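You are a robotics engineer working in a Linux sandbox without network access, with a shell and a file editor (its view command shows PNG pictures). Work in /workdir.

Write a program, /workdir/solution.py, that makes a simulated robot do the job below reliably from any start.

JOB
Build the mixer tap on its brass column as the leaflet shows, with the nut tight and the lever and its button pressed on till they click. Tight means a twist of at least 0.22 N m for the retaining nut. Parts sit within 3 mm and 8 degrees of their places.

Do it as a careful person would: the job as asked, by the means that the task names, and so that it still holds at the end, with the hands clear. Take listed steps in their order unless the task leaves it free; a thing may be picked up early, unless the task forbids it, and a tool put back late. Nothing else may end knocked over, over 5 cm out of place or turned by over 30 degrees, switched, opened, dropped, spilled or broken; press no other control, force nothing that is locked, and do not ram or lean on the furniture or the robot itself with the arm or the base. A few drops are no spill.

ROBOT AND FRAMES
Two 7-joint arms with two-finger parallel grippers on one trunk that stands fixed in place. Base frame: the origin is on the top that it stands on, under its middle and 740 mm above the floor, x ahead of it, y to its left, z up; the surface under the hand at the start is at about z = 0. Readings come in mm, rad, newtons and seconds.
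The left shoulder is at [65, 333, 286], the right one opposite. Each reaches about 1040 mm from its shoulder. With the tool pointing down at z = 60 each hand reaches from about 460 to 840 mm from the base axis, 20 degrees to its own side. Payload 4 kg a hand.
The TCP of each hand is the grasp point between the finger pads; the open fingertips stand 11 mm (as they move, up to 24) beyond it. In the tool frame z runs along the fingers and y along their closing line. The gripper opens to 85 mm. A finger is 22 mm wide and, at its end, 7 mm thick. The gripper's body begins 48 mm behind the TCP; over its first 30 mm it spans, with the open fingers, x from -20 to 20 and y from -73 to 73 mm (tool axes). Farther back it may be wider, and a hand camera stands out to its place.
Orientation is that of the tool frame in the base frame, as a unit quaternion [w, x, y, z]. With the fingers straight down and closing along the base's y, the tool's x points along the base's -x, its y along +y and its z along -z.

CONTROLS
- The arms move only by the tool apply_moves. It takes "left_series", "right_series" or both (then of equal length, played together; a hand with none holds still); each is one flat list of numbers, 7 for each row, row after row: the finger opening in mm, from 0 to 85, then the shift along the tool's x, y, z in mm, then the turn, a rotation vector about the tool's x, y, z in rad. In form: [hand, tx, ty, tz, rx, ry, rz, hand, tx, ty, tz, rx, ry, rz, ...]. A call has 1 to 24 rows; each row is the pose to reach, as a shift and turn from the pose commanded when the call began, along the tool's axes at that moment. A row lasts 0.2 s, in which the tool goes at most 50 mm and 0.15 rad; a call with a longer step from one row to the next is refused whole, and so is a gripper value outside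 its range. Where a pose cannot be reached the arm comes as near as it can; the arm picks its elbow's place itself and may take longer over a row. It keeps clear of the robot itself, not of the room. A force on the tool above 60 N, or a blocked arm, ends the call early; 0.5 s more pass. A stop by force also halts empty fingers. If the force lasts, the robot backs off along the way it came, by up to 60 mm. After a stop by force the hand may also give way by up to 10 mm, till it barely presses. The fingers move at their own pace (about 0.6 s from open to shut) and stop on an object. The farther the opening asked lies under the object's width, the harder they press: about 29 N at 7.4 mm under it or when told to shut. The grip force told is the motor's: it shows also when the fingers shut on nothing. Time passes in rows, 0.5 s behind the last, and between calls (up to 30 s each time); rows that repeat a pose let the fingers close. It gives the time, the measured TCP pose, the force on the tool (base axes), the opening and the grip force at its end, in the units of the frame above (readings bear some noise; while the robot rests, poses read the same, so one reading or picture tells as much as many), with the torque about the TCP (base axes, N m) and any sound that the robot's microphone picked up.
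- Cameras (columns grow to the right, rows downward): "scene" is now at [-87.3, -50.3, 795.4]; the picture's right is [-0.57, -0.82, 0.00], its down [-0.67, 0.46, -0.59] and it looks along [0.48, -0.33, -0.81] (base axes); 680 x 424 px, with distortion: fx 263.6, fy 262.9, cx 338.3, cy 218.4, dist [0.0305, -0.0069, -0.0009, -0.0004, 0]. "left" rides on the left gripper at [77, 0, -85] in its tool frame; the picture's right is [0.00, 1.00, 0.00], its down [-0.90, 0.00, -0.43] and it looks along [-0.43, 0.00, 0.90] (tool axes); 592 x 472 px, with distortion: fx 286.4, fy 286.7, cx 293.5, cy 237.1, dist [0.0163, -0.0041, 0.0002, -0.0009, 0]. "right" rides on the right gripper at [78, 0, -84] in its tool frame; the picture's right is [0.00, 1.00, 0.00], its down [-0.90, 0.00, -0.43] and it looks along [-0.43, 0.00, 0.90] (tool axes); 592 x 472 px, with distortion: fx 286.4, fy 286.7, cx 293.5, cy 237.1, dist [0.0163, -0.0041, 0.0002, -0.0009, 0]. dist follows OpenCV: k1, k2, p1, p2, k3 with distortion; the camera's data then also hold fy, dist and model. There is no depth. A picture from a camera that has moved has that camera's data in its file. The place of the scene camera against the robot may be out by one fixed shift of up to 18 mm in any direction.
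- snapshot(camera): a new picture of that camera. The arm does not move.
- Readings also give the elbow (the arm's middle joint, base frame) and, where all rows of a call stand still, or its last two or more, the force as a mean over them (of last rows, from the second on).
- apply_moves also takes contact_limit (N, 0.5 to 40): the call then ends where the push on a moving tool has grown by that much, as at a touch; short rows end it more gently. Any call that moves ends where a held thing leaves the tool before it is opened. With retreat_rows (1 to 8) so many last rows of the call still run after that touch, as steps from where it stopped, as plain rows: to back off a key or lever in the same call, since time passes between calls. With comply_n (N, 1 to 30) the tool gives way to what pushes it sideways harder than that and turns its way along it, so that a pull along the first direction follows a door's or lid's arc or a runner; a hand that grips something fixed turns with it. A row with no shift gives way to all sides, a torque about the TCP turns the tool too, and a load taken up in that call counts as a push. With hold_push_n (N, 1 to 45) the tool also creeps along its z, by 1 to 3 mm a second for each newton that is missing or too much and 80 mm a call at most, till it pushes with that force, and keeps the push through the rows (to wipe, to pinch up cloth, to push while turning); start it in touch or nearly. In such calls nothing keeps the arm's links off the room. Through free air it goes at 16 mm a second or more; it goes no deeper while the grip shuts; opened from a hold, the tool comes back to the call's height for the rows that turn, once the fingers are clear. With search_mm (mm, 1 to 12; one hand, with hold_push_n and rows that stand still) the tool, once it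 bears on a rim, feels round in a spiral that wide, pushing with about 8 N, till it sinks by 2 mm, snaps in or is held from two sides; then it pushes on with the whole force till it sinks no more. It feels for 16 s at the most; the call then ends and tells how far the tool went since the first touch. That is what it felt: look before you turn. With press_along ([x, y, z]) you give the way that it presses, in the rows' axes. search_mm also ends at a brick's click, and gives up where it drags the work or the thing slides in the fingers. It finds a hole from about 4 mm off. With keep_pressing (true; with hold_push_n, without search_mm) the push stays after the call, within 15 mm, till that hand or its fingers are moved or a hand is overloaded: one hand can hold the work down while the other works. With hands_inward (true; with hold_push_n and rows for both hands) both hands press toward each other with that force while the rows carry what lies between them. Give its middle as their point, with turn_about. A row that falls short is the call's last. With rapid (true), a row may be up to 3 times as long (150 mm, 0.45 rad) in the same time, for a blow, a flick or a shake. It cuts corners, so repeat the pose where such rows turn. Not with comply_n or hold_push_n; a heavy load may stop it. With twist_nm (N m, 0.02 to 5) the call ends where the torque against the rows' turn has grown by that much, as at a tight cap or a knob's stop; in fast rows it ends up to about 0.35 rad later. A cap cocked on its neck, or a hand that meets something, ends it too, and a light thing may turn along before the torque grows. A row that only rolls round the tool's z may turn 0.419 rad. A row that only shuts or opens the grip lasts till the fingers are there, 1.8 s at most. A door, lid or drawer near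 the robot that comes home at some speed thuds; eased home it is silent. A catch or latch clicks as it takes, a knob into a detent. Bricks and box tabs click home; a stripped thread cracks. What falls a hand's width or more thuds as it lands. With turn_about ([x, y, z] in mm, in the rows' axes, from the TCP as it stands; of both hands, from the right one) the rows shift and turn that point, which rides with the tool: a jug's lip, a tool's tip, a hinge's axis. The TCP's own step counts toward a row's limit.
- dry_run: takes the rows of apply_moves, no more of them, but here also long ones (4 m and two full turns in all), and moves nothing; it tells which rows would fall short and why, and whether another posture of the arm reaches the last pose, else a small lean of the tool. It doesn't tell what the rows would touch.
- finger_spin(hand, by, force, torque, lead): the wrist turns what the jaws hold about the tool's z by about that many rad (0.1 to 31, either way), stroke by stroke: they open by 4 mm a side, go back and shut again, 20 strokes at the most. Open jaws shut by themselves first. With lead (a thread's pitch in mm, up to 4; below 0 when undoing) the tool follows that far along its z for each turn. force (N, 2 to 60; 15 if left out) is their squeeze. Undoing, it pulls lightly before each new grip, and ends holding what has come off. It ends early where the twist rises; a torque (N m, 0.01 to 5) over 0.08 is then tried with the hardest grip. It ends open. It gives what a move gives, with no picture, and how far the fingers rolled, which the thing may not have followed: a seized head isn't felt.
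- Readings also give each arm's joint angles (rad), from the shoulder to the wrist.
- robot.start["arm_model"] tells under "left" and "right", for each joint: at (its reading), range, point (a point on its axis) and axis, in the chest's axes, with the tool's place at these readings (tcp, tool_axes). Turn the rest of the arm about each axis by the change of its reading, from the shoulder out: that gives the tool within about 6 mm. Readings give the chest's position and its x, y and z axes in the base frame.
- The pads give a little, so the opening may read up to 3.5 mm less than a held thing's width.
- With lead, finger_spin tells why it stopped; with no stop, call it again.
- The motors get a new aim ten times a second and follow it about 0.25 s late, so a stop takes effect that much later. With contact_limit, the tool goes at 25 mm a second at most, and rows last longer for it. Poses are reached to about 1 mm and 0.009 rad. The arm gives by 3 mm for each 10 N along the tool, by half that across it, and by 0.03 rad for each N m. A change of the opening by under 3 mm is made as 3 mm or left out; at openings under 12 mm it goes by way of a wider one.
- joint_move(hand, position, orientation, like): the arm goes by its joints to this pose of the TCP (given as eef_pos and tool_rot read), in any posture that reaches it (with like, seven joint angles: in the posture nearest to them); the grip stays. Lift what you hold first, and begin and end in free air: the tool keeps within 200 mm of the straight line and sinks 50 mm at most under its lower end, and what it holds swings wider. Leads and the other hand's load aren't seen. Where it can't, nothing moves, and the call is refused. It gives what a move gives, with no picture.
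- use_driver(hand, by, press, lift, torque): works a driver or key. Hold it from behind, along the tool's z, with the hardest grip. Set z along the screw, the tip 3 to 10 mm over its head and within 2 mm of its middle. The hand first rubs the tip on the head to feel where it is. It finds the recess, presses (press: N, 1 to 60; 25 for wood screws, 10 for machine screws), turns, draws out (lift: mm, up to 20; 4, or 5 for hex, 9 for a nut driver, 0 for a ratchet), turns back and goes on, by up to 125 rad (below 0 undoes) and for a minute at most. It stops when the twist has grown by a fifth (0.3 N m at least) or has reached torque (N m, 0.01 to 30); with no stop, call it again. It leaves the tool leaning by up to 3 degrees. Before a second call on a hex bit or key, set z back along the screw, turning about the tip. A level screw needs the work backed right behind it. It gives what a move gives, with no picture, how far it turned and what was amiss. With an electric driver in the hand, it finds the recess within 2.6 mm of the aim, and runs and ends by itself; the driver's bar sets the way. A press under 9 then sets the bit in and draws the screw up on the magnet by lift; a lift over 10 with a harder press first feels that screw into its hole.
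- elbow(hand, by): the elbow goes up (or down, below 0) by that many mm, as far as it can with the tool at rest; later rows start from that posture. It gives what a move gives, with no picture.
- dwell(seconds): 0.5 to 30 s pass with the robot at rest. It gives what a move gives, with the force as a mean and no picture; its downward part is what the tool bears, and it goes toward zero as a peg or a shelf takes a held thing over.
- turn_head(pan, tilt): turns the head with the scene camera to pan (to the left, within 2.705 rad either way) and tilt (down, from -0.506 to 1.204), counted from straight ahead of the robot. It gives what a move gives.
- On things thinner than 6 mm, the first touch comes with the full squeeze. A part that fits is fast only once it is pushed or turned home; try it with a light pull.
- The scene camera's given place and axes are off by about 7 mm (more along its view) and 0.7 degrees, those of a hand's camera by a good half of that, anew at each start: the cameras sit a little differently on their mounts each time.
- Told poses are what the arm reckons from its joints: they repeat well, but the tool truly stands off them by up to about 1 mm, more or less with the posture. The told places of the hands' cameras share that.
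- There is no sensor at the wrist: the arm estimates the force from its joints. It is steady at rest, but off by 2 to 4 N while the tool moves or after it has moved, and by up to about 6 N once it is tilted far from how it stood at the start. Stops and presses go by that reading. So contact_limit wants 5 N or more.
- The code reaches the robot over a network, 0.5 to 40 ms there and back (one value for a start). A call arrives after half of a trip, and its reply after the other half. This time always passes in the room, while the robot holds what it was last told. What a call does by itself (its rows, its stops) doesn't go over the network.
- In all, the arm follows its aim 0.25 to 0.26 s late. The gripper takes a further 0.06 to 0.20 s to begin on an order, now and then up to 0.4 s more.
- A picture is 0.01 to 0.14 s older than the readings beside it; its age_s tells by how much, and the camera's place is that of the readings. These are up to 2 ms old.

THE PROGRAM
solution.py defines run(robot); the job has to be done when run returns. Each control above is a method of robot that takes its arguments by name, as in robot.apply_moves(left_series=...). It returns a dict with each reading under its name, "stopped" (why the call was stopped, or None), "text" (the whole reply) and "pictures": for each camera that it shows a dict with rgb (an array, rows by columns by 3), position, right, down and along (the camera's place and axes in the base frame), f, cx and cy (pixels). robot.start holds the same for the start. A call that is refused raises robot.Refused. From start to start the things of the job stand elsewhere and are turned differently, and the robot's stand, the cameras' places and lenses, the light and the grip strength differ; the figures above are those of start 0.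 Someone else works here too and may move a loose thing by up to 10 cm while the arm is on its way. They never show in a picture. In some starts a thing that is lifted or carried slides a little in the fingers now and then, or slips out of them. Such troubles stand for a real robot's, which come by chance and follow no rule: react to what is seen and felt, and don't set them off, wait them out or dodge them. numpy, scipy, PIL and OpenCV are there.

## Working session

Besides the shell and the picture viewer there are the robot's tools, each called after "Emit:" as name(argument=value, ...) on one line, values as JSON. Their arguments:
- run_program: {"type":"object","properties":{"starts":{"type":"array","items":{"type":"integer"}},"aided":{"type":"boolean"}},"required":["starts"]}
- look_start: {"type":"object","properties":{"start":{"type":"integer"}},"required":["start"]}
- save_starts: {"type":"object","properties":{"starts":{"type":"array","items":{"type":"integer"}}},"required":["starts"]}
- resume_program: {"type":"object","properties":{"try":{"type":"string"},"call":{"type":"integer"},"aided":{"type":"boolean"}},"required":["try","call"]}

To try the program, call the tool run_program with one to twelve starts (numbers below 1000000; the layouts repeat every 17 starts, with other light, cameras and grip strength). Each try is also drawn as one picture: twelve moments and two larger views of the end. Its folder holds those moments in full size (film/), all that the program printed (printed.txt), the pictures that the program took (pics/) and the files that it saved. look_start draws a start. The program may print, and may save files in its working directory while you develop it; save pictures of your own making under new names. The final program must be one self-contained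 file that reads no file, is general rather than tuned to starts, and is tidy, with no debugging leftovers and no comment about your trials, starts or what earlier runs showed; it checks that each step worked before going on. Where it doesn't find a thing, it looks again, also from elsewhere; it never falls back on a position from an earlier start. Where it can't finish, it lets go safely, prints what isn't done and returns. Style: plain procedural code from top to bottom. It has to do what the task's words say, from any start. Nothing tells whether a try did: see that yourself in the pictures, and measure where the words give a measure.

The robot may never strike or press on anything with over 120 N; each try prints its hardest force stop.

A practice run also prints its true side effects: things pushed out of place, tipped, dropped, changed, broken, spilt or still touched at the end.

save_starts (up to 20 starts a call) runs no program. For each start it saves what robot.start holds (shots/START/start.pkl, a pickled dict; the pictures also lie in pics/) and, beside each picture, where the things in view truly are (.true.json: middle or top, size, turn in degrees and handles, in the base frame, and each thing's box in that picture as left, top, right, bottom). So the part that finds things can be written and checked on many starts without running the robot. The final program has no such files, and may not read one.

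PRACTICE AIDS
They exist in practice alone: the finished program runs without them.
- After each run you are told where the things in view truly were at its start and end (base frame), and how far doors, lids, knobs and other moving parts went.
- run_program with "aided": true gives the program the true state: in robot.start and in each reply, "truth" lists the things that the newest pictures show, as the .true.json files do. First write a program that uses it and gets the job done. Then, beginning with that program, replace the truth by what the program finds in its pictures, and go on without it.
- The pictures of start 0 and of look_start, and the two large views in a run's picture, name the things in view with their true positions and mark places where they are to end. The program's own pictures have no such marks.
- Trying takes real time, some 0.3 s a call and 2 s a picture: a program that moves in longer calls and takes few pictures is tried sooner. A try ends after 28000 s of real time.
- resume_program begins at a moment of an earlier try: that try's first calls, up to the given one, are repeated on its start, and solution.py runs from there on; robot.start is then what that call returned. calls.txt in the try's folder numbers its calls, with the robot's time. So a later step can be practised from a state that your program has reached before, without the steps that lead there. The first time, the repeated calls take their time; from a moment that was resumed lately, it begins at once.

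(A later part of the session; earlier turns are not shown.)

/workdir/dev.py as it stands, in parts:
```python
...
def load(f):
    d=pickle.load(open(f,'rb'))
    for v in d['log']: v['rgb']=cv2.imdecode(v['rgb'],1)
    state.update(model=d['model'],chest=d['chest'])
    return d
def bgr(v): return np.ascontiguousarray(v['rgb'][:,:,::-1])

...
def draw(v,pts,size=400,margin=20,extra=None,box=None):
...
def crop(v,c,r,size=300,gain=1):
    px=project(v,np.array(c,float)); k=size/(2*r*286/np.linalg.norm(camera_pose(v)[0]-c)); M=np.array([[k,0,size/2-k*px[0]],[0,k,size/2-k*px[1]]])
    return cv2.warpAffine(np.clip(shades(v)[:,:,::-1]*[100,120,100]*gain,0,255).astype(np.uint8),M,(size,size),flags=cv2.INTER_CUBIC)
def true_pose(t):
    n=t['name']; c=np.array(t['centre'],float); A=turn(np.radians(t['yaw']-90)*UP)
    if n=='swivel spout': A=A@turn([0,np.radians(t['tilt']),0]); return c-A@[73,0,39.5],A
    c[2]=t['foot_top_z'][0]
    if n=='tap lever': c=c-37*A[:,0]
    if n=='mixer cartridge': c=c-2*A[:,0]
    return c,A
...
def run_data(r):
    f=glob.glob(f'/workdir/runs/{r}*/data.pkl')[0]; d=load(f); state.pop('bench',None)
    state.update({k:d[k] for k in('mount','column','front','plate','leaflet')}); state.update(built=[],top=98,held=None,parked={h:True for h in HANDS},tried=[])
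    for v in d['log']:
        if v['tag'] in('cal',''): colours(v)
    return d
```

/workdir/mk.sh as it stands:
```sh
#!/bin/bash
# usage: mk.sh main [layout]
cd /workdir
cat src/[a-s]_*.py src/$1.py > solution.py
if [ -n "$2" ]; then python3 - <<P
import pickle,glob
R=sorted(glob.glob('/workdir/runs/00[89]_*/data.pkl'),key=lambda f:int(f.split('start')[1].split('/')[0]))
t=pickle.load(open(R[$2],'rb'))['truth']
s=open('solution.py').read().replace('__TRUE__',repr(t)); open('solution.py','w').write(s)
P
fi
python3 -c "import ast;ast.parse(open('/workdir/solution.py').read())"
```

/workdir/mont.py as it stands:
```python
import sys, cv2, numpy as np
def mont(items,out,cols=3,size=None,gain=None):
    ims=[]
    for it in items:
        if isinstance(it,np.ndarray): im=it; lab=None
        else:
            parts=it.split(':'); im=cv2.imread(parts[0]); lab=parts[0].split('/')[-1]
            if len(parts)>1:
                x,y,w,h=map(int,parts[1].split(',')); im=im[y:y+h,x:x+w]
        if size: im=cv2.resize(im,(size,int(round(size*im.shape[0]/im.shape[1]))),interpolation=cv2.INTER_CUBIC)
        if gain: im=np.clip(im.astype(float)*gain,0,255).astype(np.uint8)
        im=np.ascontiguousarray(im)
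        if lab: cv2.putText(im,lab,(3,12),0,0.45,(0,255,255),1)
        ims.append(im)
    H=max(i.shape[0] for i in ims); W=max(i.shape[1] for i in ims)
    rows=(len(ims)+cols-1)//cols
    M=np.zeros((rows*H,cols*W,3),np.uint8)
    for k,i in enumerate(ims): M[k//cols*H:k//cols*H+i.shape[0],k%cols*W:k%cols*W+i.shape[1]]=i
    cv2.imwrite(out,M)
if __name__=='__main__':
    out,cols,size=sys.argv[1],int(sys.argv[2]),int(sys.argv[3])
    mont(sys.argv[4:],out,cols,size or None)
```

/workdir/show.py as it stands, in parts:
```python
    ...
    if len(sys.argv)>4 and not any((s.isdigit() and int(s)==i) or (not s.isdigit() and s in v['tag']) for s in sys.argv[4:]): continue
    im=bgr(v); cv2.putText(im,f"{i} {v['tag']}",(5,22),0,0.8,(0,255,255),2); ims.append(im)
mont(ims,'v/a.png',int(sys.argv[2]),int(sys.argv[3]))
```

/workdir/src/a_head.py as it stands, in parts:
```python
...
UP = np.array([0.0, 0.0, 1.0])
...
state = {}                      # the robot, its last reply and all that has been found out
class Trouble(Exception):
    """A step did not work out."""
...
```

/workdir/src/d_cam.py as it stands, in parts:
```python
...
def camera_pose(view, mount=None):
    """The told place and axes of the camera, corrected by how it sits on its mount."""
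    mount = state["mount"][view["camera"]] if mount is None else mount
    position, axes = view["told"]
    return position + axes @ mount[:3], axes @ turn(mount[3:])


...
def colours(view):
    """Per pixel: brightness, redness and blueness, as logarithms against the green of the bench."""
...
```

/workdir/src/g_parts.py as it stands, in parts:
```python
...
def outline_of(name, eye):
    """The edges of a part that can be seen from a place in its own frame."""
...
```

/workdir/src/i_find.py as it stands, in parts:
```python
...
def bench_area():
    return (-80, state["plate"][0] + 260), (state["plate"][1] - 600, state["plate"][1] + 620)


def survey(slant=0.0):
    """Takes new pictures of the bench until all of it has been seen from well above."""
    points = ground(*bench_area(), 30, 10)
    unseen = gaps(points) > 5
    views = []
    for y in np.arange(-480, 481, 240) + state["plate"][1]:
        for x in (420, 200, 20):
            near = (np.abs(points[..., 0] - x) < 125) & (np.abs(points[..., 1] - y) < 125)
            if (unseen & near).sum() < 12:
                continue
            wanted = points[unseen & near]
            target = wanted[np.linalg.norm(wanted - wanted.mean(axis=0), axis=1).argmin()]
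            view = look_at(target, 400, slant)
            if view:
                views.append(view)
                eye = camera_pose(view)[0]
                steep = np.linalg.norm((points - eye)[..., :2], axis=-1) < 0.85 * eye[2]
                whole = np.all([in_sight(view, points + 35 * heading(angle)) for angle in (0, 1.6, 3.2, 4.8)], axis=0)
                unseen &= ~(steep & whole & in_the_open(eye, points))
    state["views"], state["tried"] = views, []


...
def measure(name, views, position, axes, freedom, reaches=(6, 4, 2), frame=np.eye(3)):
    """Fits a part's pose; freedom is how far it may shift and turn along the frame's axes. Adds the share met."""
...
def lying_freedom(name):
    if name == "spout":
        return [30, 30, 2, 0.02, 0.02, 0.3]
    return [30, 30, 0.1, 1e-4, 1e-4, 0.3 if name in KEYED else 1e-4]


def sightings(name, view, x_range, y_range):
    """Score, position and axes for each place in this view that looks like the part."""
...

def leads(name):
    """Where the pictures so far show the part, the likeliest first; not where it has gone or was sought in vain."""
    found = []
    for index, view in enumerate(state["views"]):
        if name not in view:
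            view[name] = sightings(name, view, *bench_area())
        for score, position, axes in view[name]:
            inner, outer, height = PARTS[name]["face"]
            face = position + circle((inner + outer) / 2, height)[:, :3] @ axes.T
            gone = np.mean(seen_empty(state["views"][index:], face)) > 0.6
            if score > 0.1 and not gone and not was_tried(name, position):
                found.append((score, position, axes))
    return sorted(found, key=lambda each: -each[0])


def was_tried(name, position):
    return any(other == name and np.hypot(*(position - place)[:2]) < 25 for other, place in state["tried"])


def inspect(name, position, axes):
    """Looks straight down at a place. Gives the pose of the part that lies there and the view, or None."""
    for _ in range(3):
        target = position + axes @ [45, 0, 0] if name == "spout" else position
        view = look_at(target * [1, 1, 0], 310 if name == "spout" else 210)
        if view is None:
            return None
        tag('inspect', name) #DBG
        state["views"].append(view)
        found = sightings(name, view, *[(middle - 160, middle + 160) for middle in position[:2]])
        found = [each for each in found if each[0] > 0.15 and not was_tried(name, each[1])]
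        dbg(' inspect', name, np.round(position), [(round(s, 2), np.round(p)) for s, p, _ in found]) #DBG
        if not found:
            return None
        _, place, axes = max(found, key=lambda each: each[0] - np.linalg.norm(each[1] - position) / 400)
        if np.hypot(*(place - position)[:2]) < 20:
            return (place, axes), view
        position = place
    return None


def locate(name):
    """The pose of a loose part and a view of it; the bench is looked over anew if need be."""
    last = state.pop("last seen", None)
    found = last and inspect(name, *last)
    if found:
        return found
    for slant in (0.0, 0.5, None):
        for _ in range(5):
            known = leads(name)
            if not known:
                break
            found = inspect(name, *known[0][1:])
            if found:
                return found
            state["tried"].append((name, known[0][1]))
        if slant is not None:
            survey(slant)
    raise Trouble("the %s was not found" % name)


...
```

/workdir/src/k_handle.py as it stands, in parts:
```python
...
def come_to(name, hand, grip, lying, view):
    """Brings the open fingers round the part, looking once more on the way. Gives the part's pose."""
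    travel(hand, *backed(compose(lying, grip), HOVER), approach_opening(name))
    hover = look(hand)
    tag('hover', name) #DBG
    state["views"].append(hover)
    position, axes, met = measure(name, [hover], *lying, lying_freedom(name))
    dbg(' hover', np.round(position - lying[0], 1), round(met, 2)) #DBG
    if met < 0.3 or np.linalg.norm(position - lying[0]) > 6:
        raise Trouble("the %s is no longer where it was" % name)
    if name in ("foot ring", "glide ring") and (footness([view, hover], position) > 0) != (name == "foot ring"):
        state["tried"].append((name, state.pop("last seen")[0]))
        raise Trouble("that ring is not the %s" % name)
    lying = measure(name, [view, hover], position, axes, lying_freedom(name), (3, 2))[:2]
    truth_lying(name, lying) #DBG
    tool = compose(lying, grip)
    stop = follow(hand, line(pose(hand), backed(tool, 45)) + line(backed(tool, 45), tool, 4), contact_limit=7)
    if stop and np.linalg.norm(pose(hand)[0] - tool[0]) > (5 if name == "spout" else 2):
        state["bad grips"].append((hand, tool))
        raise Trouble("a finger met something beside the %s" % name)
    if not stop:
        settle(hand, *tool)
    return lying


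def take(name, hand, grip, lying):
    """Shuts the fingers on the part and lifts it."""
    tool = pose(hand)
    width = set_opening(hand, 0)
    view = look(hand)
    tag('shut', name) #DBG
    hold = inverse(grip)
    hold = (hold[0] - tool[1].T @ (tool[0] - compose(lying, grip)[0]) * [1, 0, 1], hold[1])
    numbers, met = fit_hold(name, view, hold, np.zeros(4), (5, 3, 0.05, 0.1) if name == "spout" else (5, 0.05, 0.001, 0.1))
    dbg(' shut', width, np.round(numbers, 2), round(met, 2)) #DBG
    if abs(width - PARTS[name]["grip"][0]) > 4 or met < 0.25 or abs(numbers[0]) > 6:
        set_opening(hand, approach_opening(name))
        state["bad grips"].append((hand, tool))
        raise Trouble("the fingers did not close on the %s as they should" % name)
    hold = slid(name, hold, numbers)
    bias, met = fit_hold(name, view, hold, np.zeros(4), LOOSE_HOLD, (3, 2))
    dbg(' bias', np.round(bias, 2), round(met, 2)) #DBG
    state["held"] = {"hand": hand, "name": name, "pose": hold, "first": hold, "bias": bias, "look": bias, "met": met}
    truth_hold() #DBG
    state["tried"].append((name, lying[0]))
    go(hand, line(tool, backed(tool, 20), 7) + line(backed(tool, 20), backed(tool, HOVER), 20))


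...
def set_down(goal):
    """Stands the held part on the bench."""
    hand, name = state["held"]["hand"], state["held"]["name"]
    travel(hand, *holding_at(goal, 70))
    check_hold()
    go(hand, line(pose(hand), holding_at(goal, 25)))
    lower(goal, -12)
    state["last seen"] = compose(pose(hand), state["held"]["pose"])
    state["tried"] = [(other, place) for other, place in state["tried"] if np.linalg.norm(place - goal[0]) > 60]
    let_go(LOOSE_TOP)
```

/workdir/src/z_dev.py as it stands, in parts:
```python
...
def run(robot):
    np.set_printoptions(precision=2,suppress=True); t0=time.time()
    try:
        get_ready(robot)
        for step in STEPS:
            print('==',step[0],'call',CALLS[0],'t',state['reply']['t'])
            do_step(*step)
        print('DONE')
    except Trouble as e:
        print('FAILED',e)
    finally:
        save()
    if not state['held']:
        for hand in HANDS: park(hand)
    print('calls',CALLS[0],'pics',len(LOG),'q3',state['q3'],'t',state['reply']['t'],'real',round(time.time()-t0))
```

View /workdir/v/a.png

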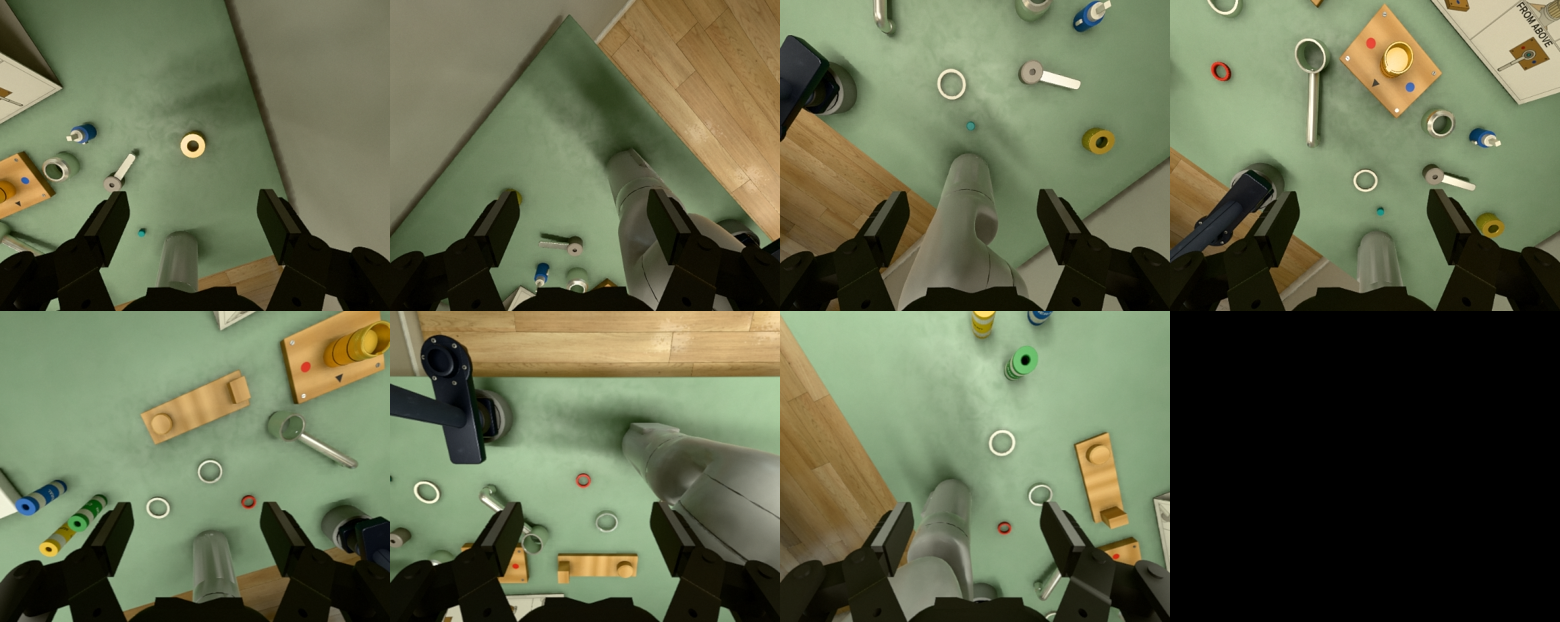

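```bash
cd /workdir && cat > ed.py <<'P'
def sub(f,a,b,n=1):
    f='/workdir/src/'+f if '/' not in f else f
    s=open(f).read(); assert a in s,(f,a); assert n==0 or s.count(a)==n,(f,a,s.count(a)); open(f,'w').write(s.replace(a,b))
def between(f,a,b,new):
    f='/workdir/src/'+f
    s=open(f).read(); i=s.index(a); j=s.index(b,i+1) if b else len(s); open(f,'w').write(s[:i]+new+s[j:])
P
python3 - <<'P'
from ed import *
between('i_find.py','def leads(','def inspect(','''def leads(name):
    """Where the pictures so far show the part, the likeliest first, but for places that have been ruled out."""
    found = []
    for view in state["views"]:
        if name not in view:
            view[name] = sightings(name, view, *bench_area())
        found += [each for each in view[name] if each[0] > 0.1 and not ruled_out(name, each[1])]
    return sorted(found, key=lambda each: -each[0])


def doubt(name, position, weight=1.0):
    """Notes that the part does not seem to lie here; doubts that add up to 1 rule the place out."""
    state["doubts"].append((name, position, weight))


def ruled_out(name, position):
    return sum(weight for other, place, weight in state["doubts"]
               if other == name and np.hypot(*(position - place)[:2]) < 22) >= 1


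''')
sub('i_find.py','each[0] > 0.15 and not was_tried(name, each[1])]','each[0] > (0.15 if name == "spout" else 0.25) and not ruled_out(name, each[1])]')
sub('i_find.py','state["tried"].append((name, known[0][1]))','doubt(name, known[0][1])')
sub('i_find.py','state["views"], state["tried"] = views, []','state["views"], state["doubts"] = views, []')
sub('k_handle.py','''        raise Trouble("the %s is no longer where it was" % name)''','''        doubt(name, lying[0], 0.5)
        raise Trouble("the %s is no longer where it was" % name)''')
sub('k_handle.py','state["tried"].append((name, state.pop("last seen")[0]))','doubt(name, state.pop("last seen")[0])',2)
sub('k_handle.py','state["tried"].append((name, lying[0]))','doubt(name, lying[0])')
sub('k_handle.py','''state["tried"] = [(other, place) for other, place in state["tried"] if np.linalg.norm(place - goal[0]) > 60]''','''state["doubts"] = [each for each in state["doubts"] if np.linalg.norm(each[1] - goal[0]) > 60]''')
sub('z_dev.py',"""'t',state['reply']['t'])
            do_step""","""'t',state['reply']['t'],'q3',state['q3']); state['q3']=0
            do_step""")
sub('/workdir/dev.py','tried=[]','doubts=[]')
P
./mk.sh z_dev
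```

```text
(no output)
```

Emit:
run_program(starts=[12], aided=true)

```text
start 12: the program ran to its end; ended at 1101 s after 790 calls; force stops 0; side effects: none; picture: runs/022_start12/film.png
truly, at the start (base frame, mm): foot ring middle [256.0, 257.0, 6.0], turned -141.0 degrees; glide ring middle [215.0, 409.0, 4.0], turned 38.0 degrees; swivel spout middle [237.0, 32.0, 28.0], turned -51.0 degrees; glide ring middle [176.0, -172.0, 4.0], turned 1.0 degrees; mixer cartridge middle [422.0, -273.0, 35.0], turned -109.0 degrees; limiter ring middle [146.0, 199.0, 5.0], turned 63.0 degrees; cover dome middle [378.0, -183.0, 22.0], turned 155.0 degrees; retaining nut middle [309.0, -475.0, 15.0], turned -6.0 degrees; tap lever middle [315.0, -301.0, 17.0], turned 29.0 degrees; cover button middle [142.0, -256.0, 8.0], turned -163.0 degrees; leaflet middle [608.0, -65.0, 133.0], turned -88.0 degrees; spout rest middle [395.0, 237.0, 23.0], turned 0.0 degrees
truly, at the end (base frame, mm): foot ring middle [385.0, -35.0, 26.0], turned -142.0 degrees; glide ring middle [385.0, -35.0, 87.0], turned 60.0 degrees; swivel spout middle [311.0, -35.0, 78.0], turned -90.0 degrees; glide ring middle [386.0, -35.0, 36.0], turned 44.0 degrees; mixer cartridge middle [405.0, -244.0, 18.0], turned 88.0 degrees; limiter ring middle [146.0, 199.0, 5.0], turned 63.0 degrees; cover dome middle [378.0, -183.0, 22.0], turned 155.0 degrees; retaining nut middle [309.0, -475.0, 15.0], turned -6.0 degrees; tap lever middle [315.0, -301.0, 17.0], turned 29.0 degrees; cover button middle [142.0, -256.0, 8.0], turned -163.0 degrees; spout rest middle [395.0, 237.0, 23.0], turned 0.0 degrees; filter cartridge middle [285.0, 535.0, 48.0], turned 25.0 degrees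; filter cartridge middle [355.0, 605.0, 48.0], turned 50.0 degrees; leaflet middle [608.0, -65.0, 133.0], turned -88.0 degrees
ilt 5 2 yaw -0
  STOP 369 apply_moves stopped in row 6 (right hand): the force on the tool changed by as much as was asked; the 
 lowered True 17.9 [-0.8, 2.3, -1.1]
  STOP 370 apply_moves stopped in row 3 (right hand): it sank and bears again, or is held from two sides; the com
 searched 13.9 t: 596.6
left_eef_pos: [360.1, 330.1, 331.1]
left_tool_rot: [-0.001, 1.0, 0.003, -0.002]
left_contact_force: [1.0, -2.8, 0.7]
left_mean force: [0.97, -2.76, 0.74]
left_torque: [0.53, 0.2, 0.13]
left_width: 85.3
left_grip_force: 0.0
left_joint angles: [0.403, -0.028, 0.398, 1.808, 0.012, 1.363, -0.01
 held [-6.04 11.38 -0.07 -0.  ] 0.45 of 0.5 w 9.2
  T hold [ 0.4  1.5 12. ] tilt 3 1 yaw -0
  STOP 376 apply_moves stopped in row 6 (right hand): the force on the tool changed by as much as was asked; the 
 lowered True 14.6 [-0.2, 1.6, -2.0]
  STOP 377 apply_moves stopped in row 3 (right hand): it sank and bears again, or is held from two sides; the com
 searched 11.9 t: 611.0
left_eef_pos: [360.1, 330.1, 331.1]
left_tool_rot: [-0.001, 1.0, 0.003, -0.002]
left_contact_force: [1.2, -2.6, 0.7]
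left_mean force: [1.02, -2.76, 0.77]
left_torque: [0.49, 0.22, 0.13]
left_width: 85.3
left_grip_force: 0.0
left_joint angles: [0.403, -0.028, 0.396, 1.808, 0.012, 1.363, -0.0
Trying again, since the cartridge does not go on.
 held [-11.82  11.74  -0.18   0.  ] 0.14 of 0.5 w 8.8
  T hold [-14.9  -0.5  10.8] tilt 7 51 yaw -1
  STOP 383 apply_moves stopped in row 14 (right hand): the force on the tool changed by as much as was asked; the
 inspect cartridge [ 391. -248.   -0.] []
 inspect cartridge [ 423. -277.   -0.] []
 inspect cartridge [ 421. -246.    0.] []
joint move right [  55. -472.  316.]
 inspect cartridge [ 422. -249.    0.] []
 inspect cartridge [ 421. -243.   -0.] []
Trying again, since the cartridge was not found.
joint move right [  55. -472.  316.]
 inspect cartridge [ 421. -250.    0.] []
 inspect cartridge [ 431. -243.   -0.] []
Trying again, since the cartridge was not found.
joint move right [  55. -472.  316.]
 inspect cartridge [ 422. -249.    0.] []
Trying again, since the cartridge was not found.
joint move right [  55. -472.  316.]
 inspect cartridge [ 422. -250.    0.] []
 inspect cartridge [ 422. -244.    0.] []
Trying again, since the cartridge was not found.
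joint move right [  55. -472.  316.]
 inspect cartridge [ 421. -250.    0.] []
 inspect cartridge [ 421. -244.    0.] []
FAILED the cartridge was not found
calls 790 pics 189 q3 2.063 t 1100.9 real 1721
```

```bash
cd /workdir && head -c 5000 runs/022*/printed.txt
```

```text
plate 2.96 [390. -30.  20.]
cal left 7 [384.5 -35.9   0. ] 0.96 [-1.2 -1.8 -5.9]
cal right 7 [385.6 -37.2   0. ] 0.96 [ 2.4 -0.9 -4.9]
joint move right [  55. -472.  316.]
== foot ring call 95 t 127.1 q3 1.625
 inspect foot ring [ 172. -171.    0.] [(0.78, array([ 175., -173.,    0.]))]
 plan left True 2.1 tilt 0.0 [ 0.  0. 21.]
 hover [-0.5 -0.9  0. ] 0.8
 footness 9.52 0.094 0.169
Trying again, since that ring is not the foot ring.
 inspect foot ring [218. 407.   0.] [(0.78, array([215., 410.,   0.]))]
 plan left True 3.8 tilt 0.3 [ 1.  0. 23.]
 hover [ 3.7 -0.1 -0. ] 0.7
 footness 6.41 0.068 0.105
Trying again, since that ring is not the foot ring.
 inspect foot ring [257. 257.   0.] [(0.3, array([256., 257.,   0.]))]
 plan left True 2.6 tilt 0.2 [ 1. -1. 23.]
 hover [-0.1 -0.   0. ] 0.67
 footness 11.06 -0.037 0.532
  T lying [0.3 0.1 0. ] tilt 0 0 
 shut 57.5 [-0.2   0.01 -0.    0.  ] 0.53
 bias [-0.83  0.87  0.    0.  ] 0.54
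  T hold [ 0.7 -0.2  0. ] tilt 0 0 
 held [ 1.24 -0.99 -0.02  0.  ] 0.52 of 0.54 w 57.5
  T hold [-1.4  0.9 -0.7] tilt 1 0 
 lowered False 0.1 [-1.3, 2.1, 1.9]
== glide ring call 129 t 181.0 q3 0.85
 inspect glide ring [ 176. -173.    0.] [(0.87, array([ 175., -172.,    0.]))]
 plan left True 2.1 tilt 0.0 [ 0.  0. 21.]
 hover [-0.4  0.3  0. ] 0.99
 footness 9.05 0.1 0.161
  T lying [-1.5 -0.3  0.1] tilt 0 0 
 shut 56.0 [-0.46  0.   -0.    0.  ] 0.55
 bias [ 0.2  -0.24 -0.    0.  ] 0.55
  T hold [-0.5 -0.8  0.2] tilt 0 0 
 held [ 0.58 -1.1   0.09  0.  ] 0.22 of 0.55 w 55.6
  T hold [  0.2  -1.1 -10.3] tilt 5 0 
 lowered False 0.2 [-1.3, -0.6, 1.4]
== spout call 151 t 210.5 q3 0.466
 inspect spout [301.  79.   8.] [(np.float64(0.53), array([300.,  82.,   6.]))]
 plan right True 1.8 tilt 0.03 [57.  0. 43.]
 hover [ 1.7 -1.  -2.2] 0.48
  T lying [ 1.8 -1.3 -2.6] tilt 14 13 yaw -5
 shut 20.9 [ 0.98  0.82 -0.01  0.03] 0.19
Trying again, since the fingers did not close on the spout as they should.
 inspect spout [300.  82.   6.] [(np.float64(0.44), array([303.,  76.,   5.]))]
 plan right True 2.0 tilt 0.03 [71.  0. 48.]
 hover [ 1.1  0.  -1. ] 0.48
  T lying [ 3.4 -2.5 -3.3] tilt 14 13 yaw -6
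 shut 20.4 [ 0.15  2.01 -0.01  0.01] 0.11
Trying again, since the fingers did not close on the spout as they should.
 inspect spout [303.  76.   5.] [(np.float64(0.47), array([306.,  71.,   6.]))]
 plan left True 2.1 tilt 0.04 [57.  0. 43.]
 hover [-0.8  1.6 -2.7] 0.48
  T lying [ 1.8 -1.5 -2.1] tilt 14 13 yaw 2
 shut 21.1 [-3.83 -0.64  0.1  -0.01] 0.25
Trying again, since the fingers did not close on the spout as they should.
 inspect spout [306.  71.   6.] [(np.float64(0.47), array([305.,  72.,   7.]))]
 plan left True 2.3 tilt 0.04 [71.  0. 48.]
 hover [ 0.5  0.5 -2.6] 0.55
  T lying [ 1.7 -1.1 -1. ] tilt 14 13 yaw -1
 shut 21.1 [ 0.27  1.77 -0.04  0.01] 0.35
 bias [ 0.29  1.55 -0.03  0.  ] 0.36
  T hold [ 0.1 -2.1 -2.4] tilt 12 13 yaw -0
 held [-0.26 -4.33  0.07 -0.01] 0.29 of 0.36 w 21.1
  T hold [ 1.  -0.5 -2.3] tilt 4 2 yaw -0
 lowered False -4.9 [0.7, 0.2, 5.0]
 held [-0.26 -3.39  0.1  -0.  ] 0.32 of 0.36 w 21.1
  T hold [-0.1 -0.6 -2.2] tilt 2 1 yaw 0
 lowered False -4.3 [-0.8, 1.6, 7.7]
 held [-0.22 -2.2   0.11 -0.01] 0.37 of 0.36 w 21.1
  T hold [-1.3 -0.1 -2.6] tilt 1 1 yaw -0
  STOP 230 apply_moves stopped in row 9 (left hand): the force on the tool changed by as much as was asked; the c
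 lowered True -3.3 [0.2, -1.1, -3.1]
Trying again, since the spout does not go on.
 held [-1.93 -5.74  0.18 -0.01] 0.18 of 0.36 w 21.1
  T hold [ 2.  -2.3 -3.2] tilt 17 15 yaw -0
  STOP 236 apply_moves stopped in row 15 (left hand): the force on the tool changed by as much as was asked; the 
 inspect spout [330.  82.   0.] [(np.float64(0.53), array([329.,  83.,   6.]))]
 plan left True 1.7 tilt 0.03 [57.  0. 43.]
 hover [-0.7 -0.  -0.1] 0.7
  T lying [-0.5 -0.5 -0.1] tilt 12 13 yaw 1
 shut 21.1 [ 1.13  0.96 -0.05 -0.02] 0.31
 bias [ 0.53  0.75 -0.02 -0.01] 0.36
  T hold [-2.1 -0.1 -2.5] tilt 10 13 yaw -1
 held [-0.41 -2.78  0.03  0.01] 0.35 of 0.36 w 21.1
  T hold [-1.  -1.5 -2.3] tilt 2 3 yaw 0
  STOP 257 apply_moves stopped in row 9 (left hand): the force on the tool changed by as much as was asked; the c
 lowered True -2.0 [1.2, -0.8, -1.1]
== glide ring call 259 t 377.3 q3 1.091
 inspect glide ring [216. 409.   0.] [(0.84, array([216., 409.,   0.]))]
 plan left True 3.8 tilt 0.3 [ 1.  0. 23.]
 hover [0.3 0.4 0. ] 1.0
 footness 7.17 0.073 0.095
  T lying [0.7 0.5 0. ] tilt 0 0 
 shut 56.8 [ 0.21 -0.   -0.    0.  ] 0.7
 bias [ 0.77 -0.65 -0.01 -0.  ] 0.76
  T hold [ 0.5  0.3 -0.1] tilt 0 0 
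 held [ 0.1  -0.21 -0.   -0.  ] 0.51 of 0.76 w 56.8
  T hold [-0.4 -1.   0.2] tilt 0 0 
  STOP 281 apply_moves stopped in row 12 (left hand): the force on the tool changed by as much as was asked; the 
 lowered True 0.8 [-0.3, -0.1, 1.7]
== cartridge call 283 t 412.8 q3 1.04
 inspect cartridge [ 423. -277.   -0.] [(np.float64(0.52), array([ 424., -276.,    0.]))]
 plan right True 0.3 tilt 0.0 [ 0. -0. 73.]
 hover [
```

```bash
cd /workdir && grep -A16 '== cartridge' runs/022*/printed.txt | cut -c1-130; python3 - <<'P'
exec(open('dev.py').read())
d=run_data('022'); ims=[]
for i,v in enumerate(d['log']):
    if v['tag'].endswith(('shut','held')):
        im=bgr(v)[110:440,130:460].copy(); cv2.putText(im,f"{i} {v['tag']}",(5,22),0,0.7,(0,255,255),2); ims.append(im)
mont(ims,'v/a.png',6,260)
P
```

```text
== cartridge call 283 t 412.8 q3 1.04
 inspect cartridge [ 423. -277.   -0.] [(np.float64(0.52), array([ 424., -276.,    0.]))]
 plan right True 0.3 tilt 0.0 [ 0. -0. 73.]
 hover [-0.2 -0.1 -0. ] 0.87
  T lying [-0.2 -2.6  0. ] tilt 0 0 yaw -1
 shut 8.8 [ 0.02 -0.   -0.    0.  ] 0.22
Trying again, since the fingers did not close on the cartridge as they should.
 inspect cartridge [ 424. -276.    0.] [(np.float64(0.55), array([ 424., -278.,    0.]))]
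 plan right True 0.4 tilt 0.0 [ 0.  0. 73.]
 hover [-0.4  0.1 -0. ] 0.84
  T lying [-0.4 -2.7 -0. ] tilt 0 0 yaw 9
 shut 9.2 [-1.08 -0.   -0.    0.  ] 0.72
 bias [-0.69 -0.24 -0.02  0.  ] 0.76
  T hold [-0.  -2.   1.1] tilt 0 0 yaw -1
 held [-1.11  2.23  0.01  0.  ] 0.73 of 0.76 w 9.2
  T hold [ 0.4 -0.7  3.3] tilt 1 0 yaw -1
  STOP 319 apply_moves stopped in row 10 (right hand): the force on the tool changed by as much as was asked; the
```

View /workdir/v/a.png

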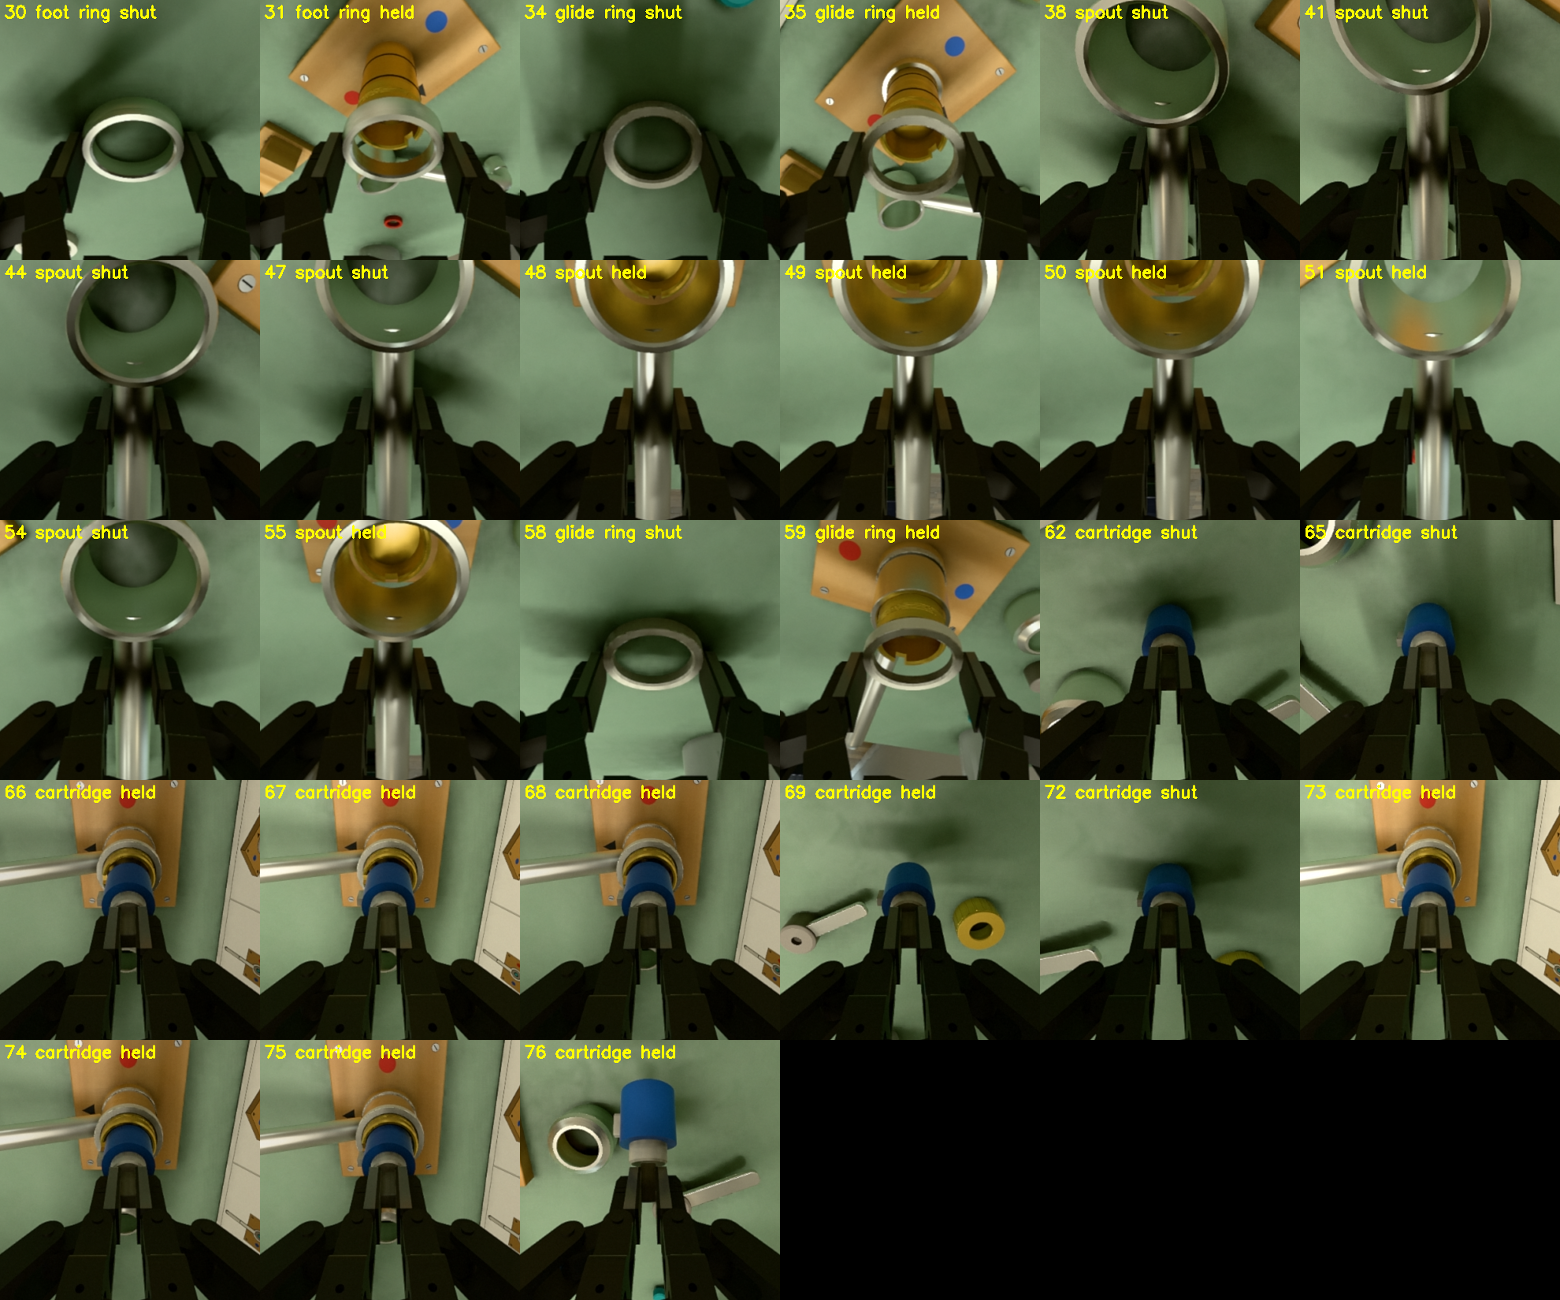

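```bash
cd /workdir && grep -A110 '== cartridge' runs/022*/printed.txt | grep -E 'held|T hold|lowered|searched|shut|Trying' | cut -c1-100 | head -40; python3 - <<'P'
exec(open('dev.py').read())
d=run_data('022'); ims=[]
for i in (66,67,68,73,74,75):
    v=d['log'][i]; print(i,[(t['name'][:6],t['centre'],t['tilt'],t['yaw']) for t in v['truth'] if t['centre'][2]>60 and t['name']!='leaflet'], v['tool'][0].round(1))
    ims.append(crop(v,state['column']['right']+UP*105,50,390))
mont(ims,'v/a.png',3,390)
P
```

```text
 shut 8.8 [ 0.02 -0.   -0.    0.  ] 0.22
Trying again, since the fingers did not close on the cartridge as they should.
 shut 9.2 [-1.08 -0.   -0.    0.  ] 0.72
  T hold [-0.  -2.   1.1] tilt 0 0 yaw -1
 held [-1.11  2.23  0.01  0.  ] 0.73 of 0.76 w 9.2
  T hold [ 0.4 -0.7  3.3] tilt 1 0 yaw -1
 lowered True 3.5 [0.0, 1.7, 0.0]
 searched 3.3 t: 477.5
 held [ 0.36  0.14  0.03 -0.  ] 0.77 of 0.76 w 8.8
  T hold [ 0.6 -0.5  2.9] tilt 0 0 yaw -0
 lowered True 3.3 [0.4, 3.8, 0.3]
 searched 3.0 t: 501.7
 held [ 0.44  0.83  0.04 -0.  ] 0.7 of 0.76 w 8.8
  T hold [ 1.  -1.8  3.2] tilt 1 1 yaw -0
 lowered True 3.1 [0.5, 2.5, -0.5]
 searched 3.1 t: 525.9
Trying again, since the cartridge does not go on.
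 held [ 3.44 -5.98  0.04  0.  ] 0.59 of 0.76 w 8.8
  T hold [-2.7 -0.8 -5.6] tilt 2 0 yaw 0
 shut 9.2 [-0.34 -0.   -0.   -0.  ] 0.3
  T hold [-1.4 -1.2  0.2] tilt 0 0 yaw -2
 held [-3.25  7.15 -0.02  0.  ] 0.77 of 0.5 w 9.2
  T hold [0.3 1.1 7.5] tilt 1 0 yaw -1
 lowered True 8.1 [0.6, 1.3, 0.2]
 searched 7.7 t: 580.0
 held [-6.93 13.21 -0.05 -0.  ] 0.61 of 0.5 w 8.8
  T hold [-0.1  1.5 13.7] tilt 5 2 yaw -0
 lowered True 17.9 [-0.8, 2.3, -1.1]
  STOP 370 apply_moves stopped in row 3 (right hand): it sank and bears again, or is held from two s
 searched 13.9 t: 596.6
 held [-6.04 11.38 -0.07 -0.  ] 0.45 of 0.5 w 9.2
  T hold [ 0.4  1.5 12. ] tilt 3 1 yaw -0
 lowered True 14.6 [-0.2, 1.6, -2.0]
  STOP 377 apply_moves stopped in row 3 (right hand): it sank and bears again, or is held from two s
 searched 11.9 t: 611.0
Trying again, since the cartridge does not go on.
 held [-11.82  11.74  -0.18   0.  ] 0.14 of 0.5 w 8.8
  T hold [-14.9  -0.5  10.8] tilt 7 51 yaw -1
66 [('glide ', [385.0, -35.0, 87.0], 2, 60.0), ('swivel', [311.0, -35.0, 78.0], 2, -90.0), ('mixer ', [383.0, -35.0, 145.0], 0, -89.0)] [385.1 -37.9 183.2]
67 [('glide ', [385.0, -35.0, 87.0], 2, 60.0), ('swivel', [311.0, -35.0, 78.0], 2, -90.0), ('mixer ', [382.0, -36.0, 142.0], 0, -88.0)] [384.7 -38.  179.8]
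68 [('glide ', [385.0, -35.0, 87.0], 2, 60.0), ('swivel', [311.0, -35.0, 78.0], 2, -90.0), ('mixer ', [382.0, -35.0, 140.0], 1, -89.0)] [384.6 -36.7 178.1]
73 [('glide ', [385.0, -35.0, 87.0], 2, 60.0), ('swivel', [311.0, -35.0, 78.0], 2, -90.0), ('mixer ', [383.0, -36.0, 146.0], 0, -89.0)] [385.2 -38.2 184.1]
74 [('glide ', [385.0, -35.0, 87.0], 2, 60.0), ('swivel', [311.0, -35.0, 78.0], 2, -90.0), ('mixer ', [384.0, -33.0, 134.0], 2, -89.0)] [386.2 -34.1 171.4]
75 [('glide ', [385.0, -35.0, 87.0], 2, 60.0), ('swivel', [311.0, -35.0, 78.0], 2, -90.0), ('mixer ', [382.0, -35.0, 133.0], 1, -90.0)] [383.4 -38.  171.2]
```

View /workdir/v/a.png

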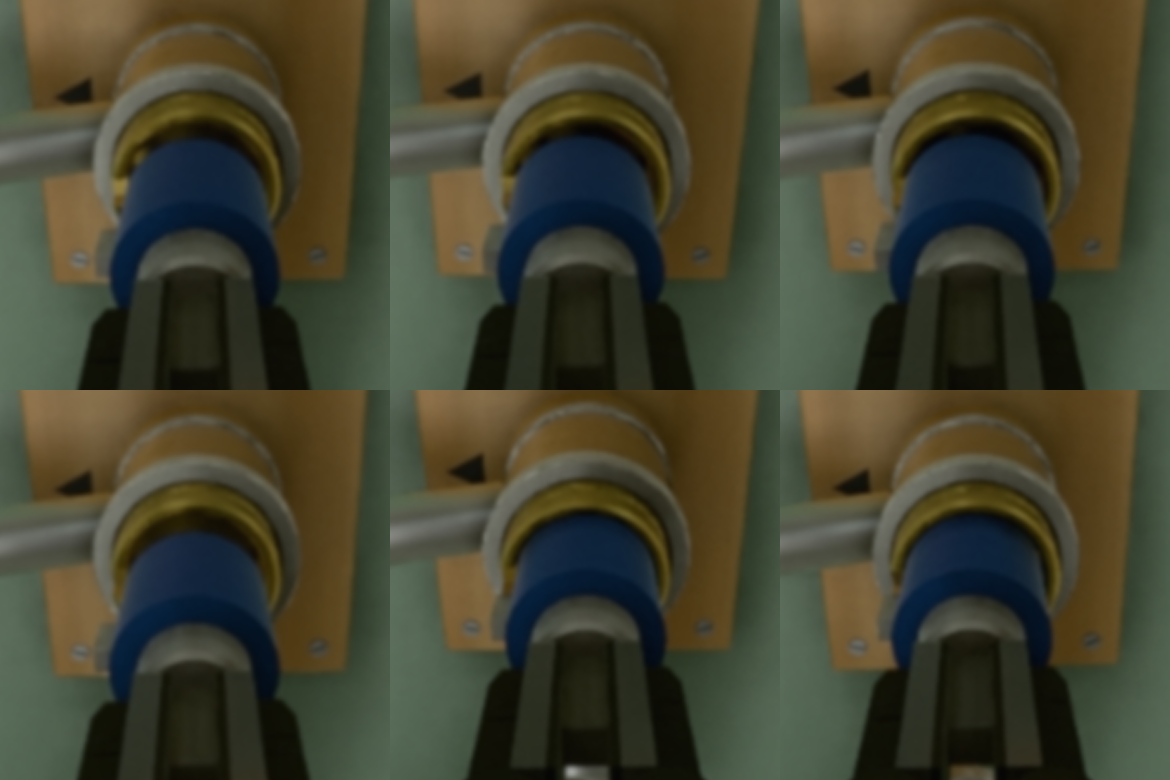

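```bash
cd /workdir && python3 - <<'P'
exec(open('dev.py').read())
d=run_data('022'); ims=[]
for i in (36,37,39,40,42,43):
    v=d['log'][i]; t=[t for t in v['truth'] if t['name']=='swivel spout'][0]; p,A=true_pose(t)
    if v['tag'].endswith('inspect'): s,q,B=sightings('spout',v,(100,500),(-100,300))[0]
    else: q,B,s=measure('spout',[v],q,B,lying_freedom('spout'))
    print(i,v['tag'],t,(q-p).round(1),round(s,2))
    r=outline_of('spout',B.T@(camera_pose(v)[0]-q)); ims.append(draw(v,q+r[:,:3]@B.T,500,25))
mont(ims,'v/a.png',3,500)
P
```

```text
36 spout inspect {'name': 'swivel spout', 'centre': [237.0, 32.0, 28.0], 'size': [53.0, 199.0, 79.0], 'yaw': -51.0, 'tilt': 13, 'foot_top_z': [-33.0, 89.0]} [ 0.4 -0.6 -0.3] 0.52
37 spout hover {'name': 'swivel spout', 'centre': [237.0, 32.0, 28.0], 'size': [53.0, 199.0, 79.0], 'yaw': -51.0, 'tilt': 13, 'foot_top_z': [-33.0, 89.0]} [ 2.1 -1.6 -2.6] 0.48
39 spout inspect {'name': 'swivel spout', 'centre': [236.0, 32.0, 28.0], 'size': [53.0, 199.0, 79.0], 'yaw': -54.0, 'tilt': 13, 'foot_top_z': [-33.0, 89.0]} [ 2.6 -2.6 -1.3] 0.46
40 spout hover {'name': 'swivel spout', 'centre': [236.0, 32.0, 28.0], 'size': [53.0, 199.0, 79.0], 'yaw': -54.0, 'tilt': 13, 'foot_top_z': [-33.0, 89.0]} [ 3.6 -2.5 -2.4] 0.48
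42 spout inspect {'name': 'swivel spout', 'centre': [237.0, 31.0, 28.0], 'size': [53.0, 199.0, 79.0], 'yaw': -58.0, 'tilt': 13, 'foot_top_z': [-33.0, 89.0]} [ 1.5 -2.   0.5] 0.51
43 spout hover {'name': 'swivel spout', 'centre': [237.0, 31.0, 28.0], 'size': [53.0, 199.0, 79.0], 'yaw': -58.0, 'tilt': 13, 'foot_top_z': [-33.0, 89.0]} [ 0.7 -0.3 -2.1] 0.49
```

View /workdir/v/a.png

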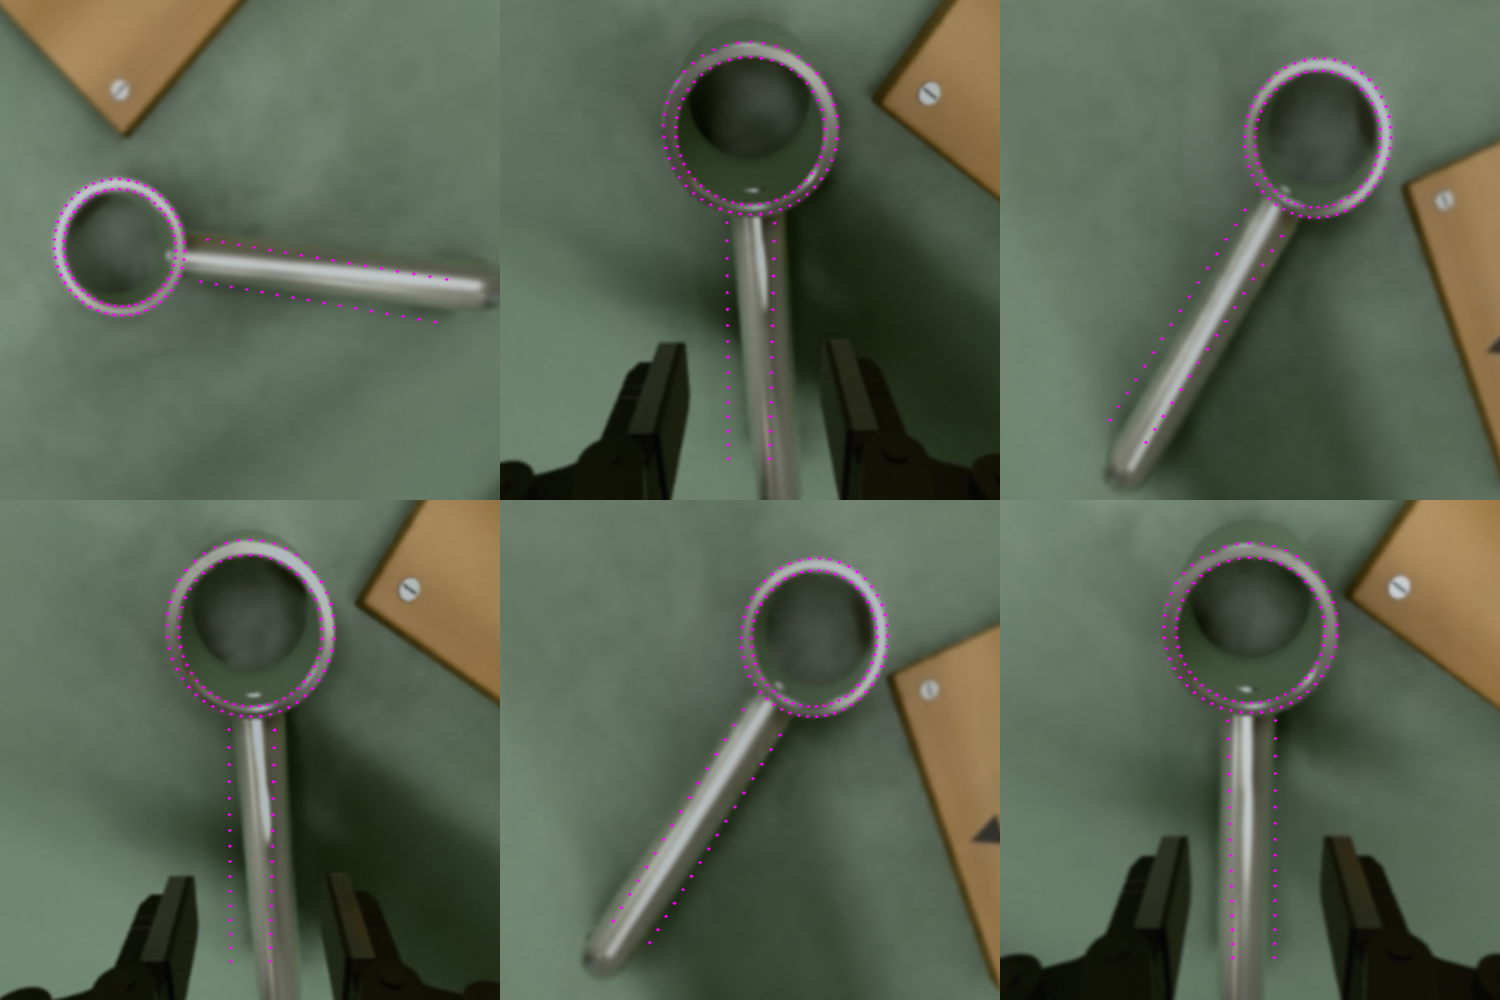

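```bash
cd /workdir && python3 - <<'P'
exec(open('dev.py').read())
d=run_data('022'); ims=[]
def g(v):
    c=colours(v); return np.clip(np.minimum(c[...,1],c[...,2])/0.18,0,1)
for i in (36,37,38,54,55,30,31,34,35,59):
    v=d['log'][i]; 
    ims.append((np.dstack([g(v)]*3)*255).astype(np.uint8)[60:400,126:466])
for r,tags in (('017',('cover dome shut','cover dome over','tap lever shut','tap lever over','tap lever hover')),):
    e=load(glob.glob(f'runs/{r}*/data.pkl')[0]); state['mount']=e['mount']
    for v in e['log']:
        if v['tag'] in tags: ims.append((np.dstack([g(v)]*3)*255).astype(np.uint8)[60:400,126:466])
mont(ims,'v/a.png',5,310)
P
```

```text
(no output)
```

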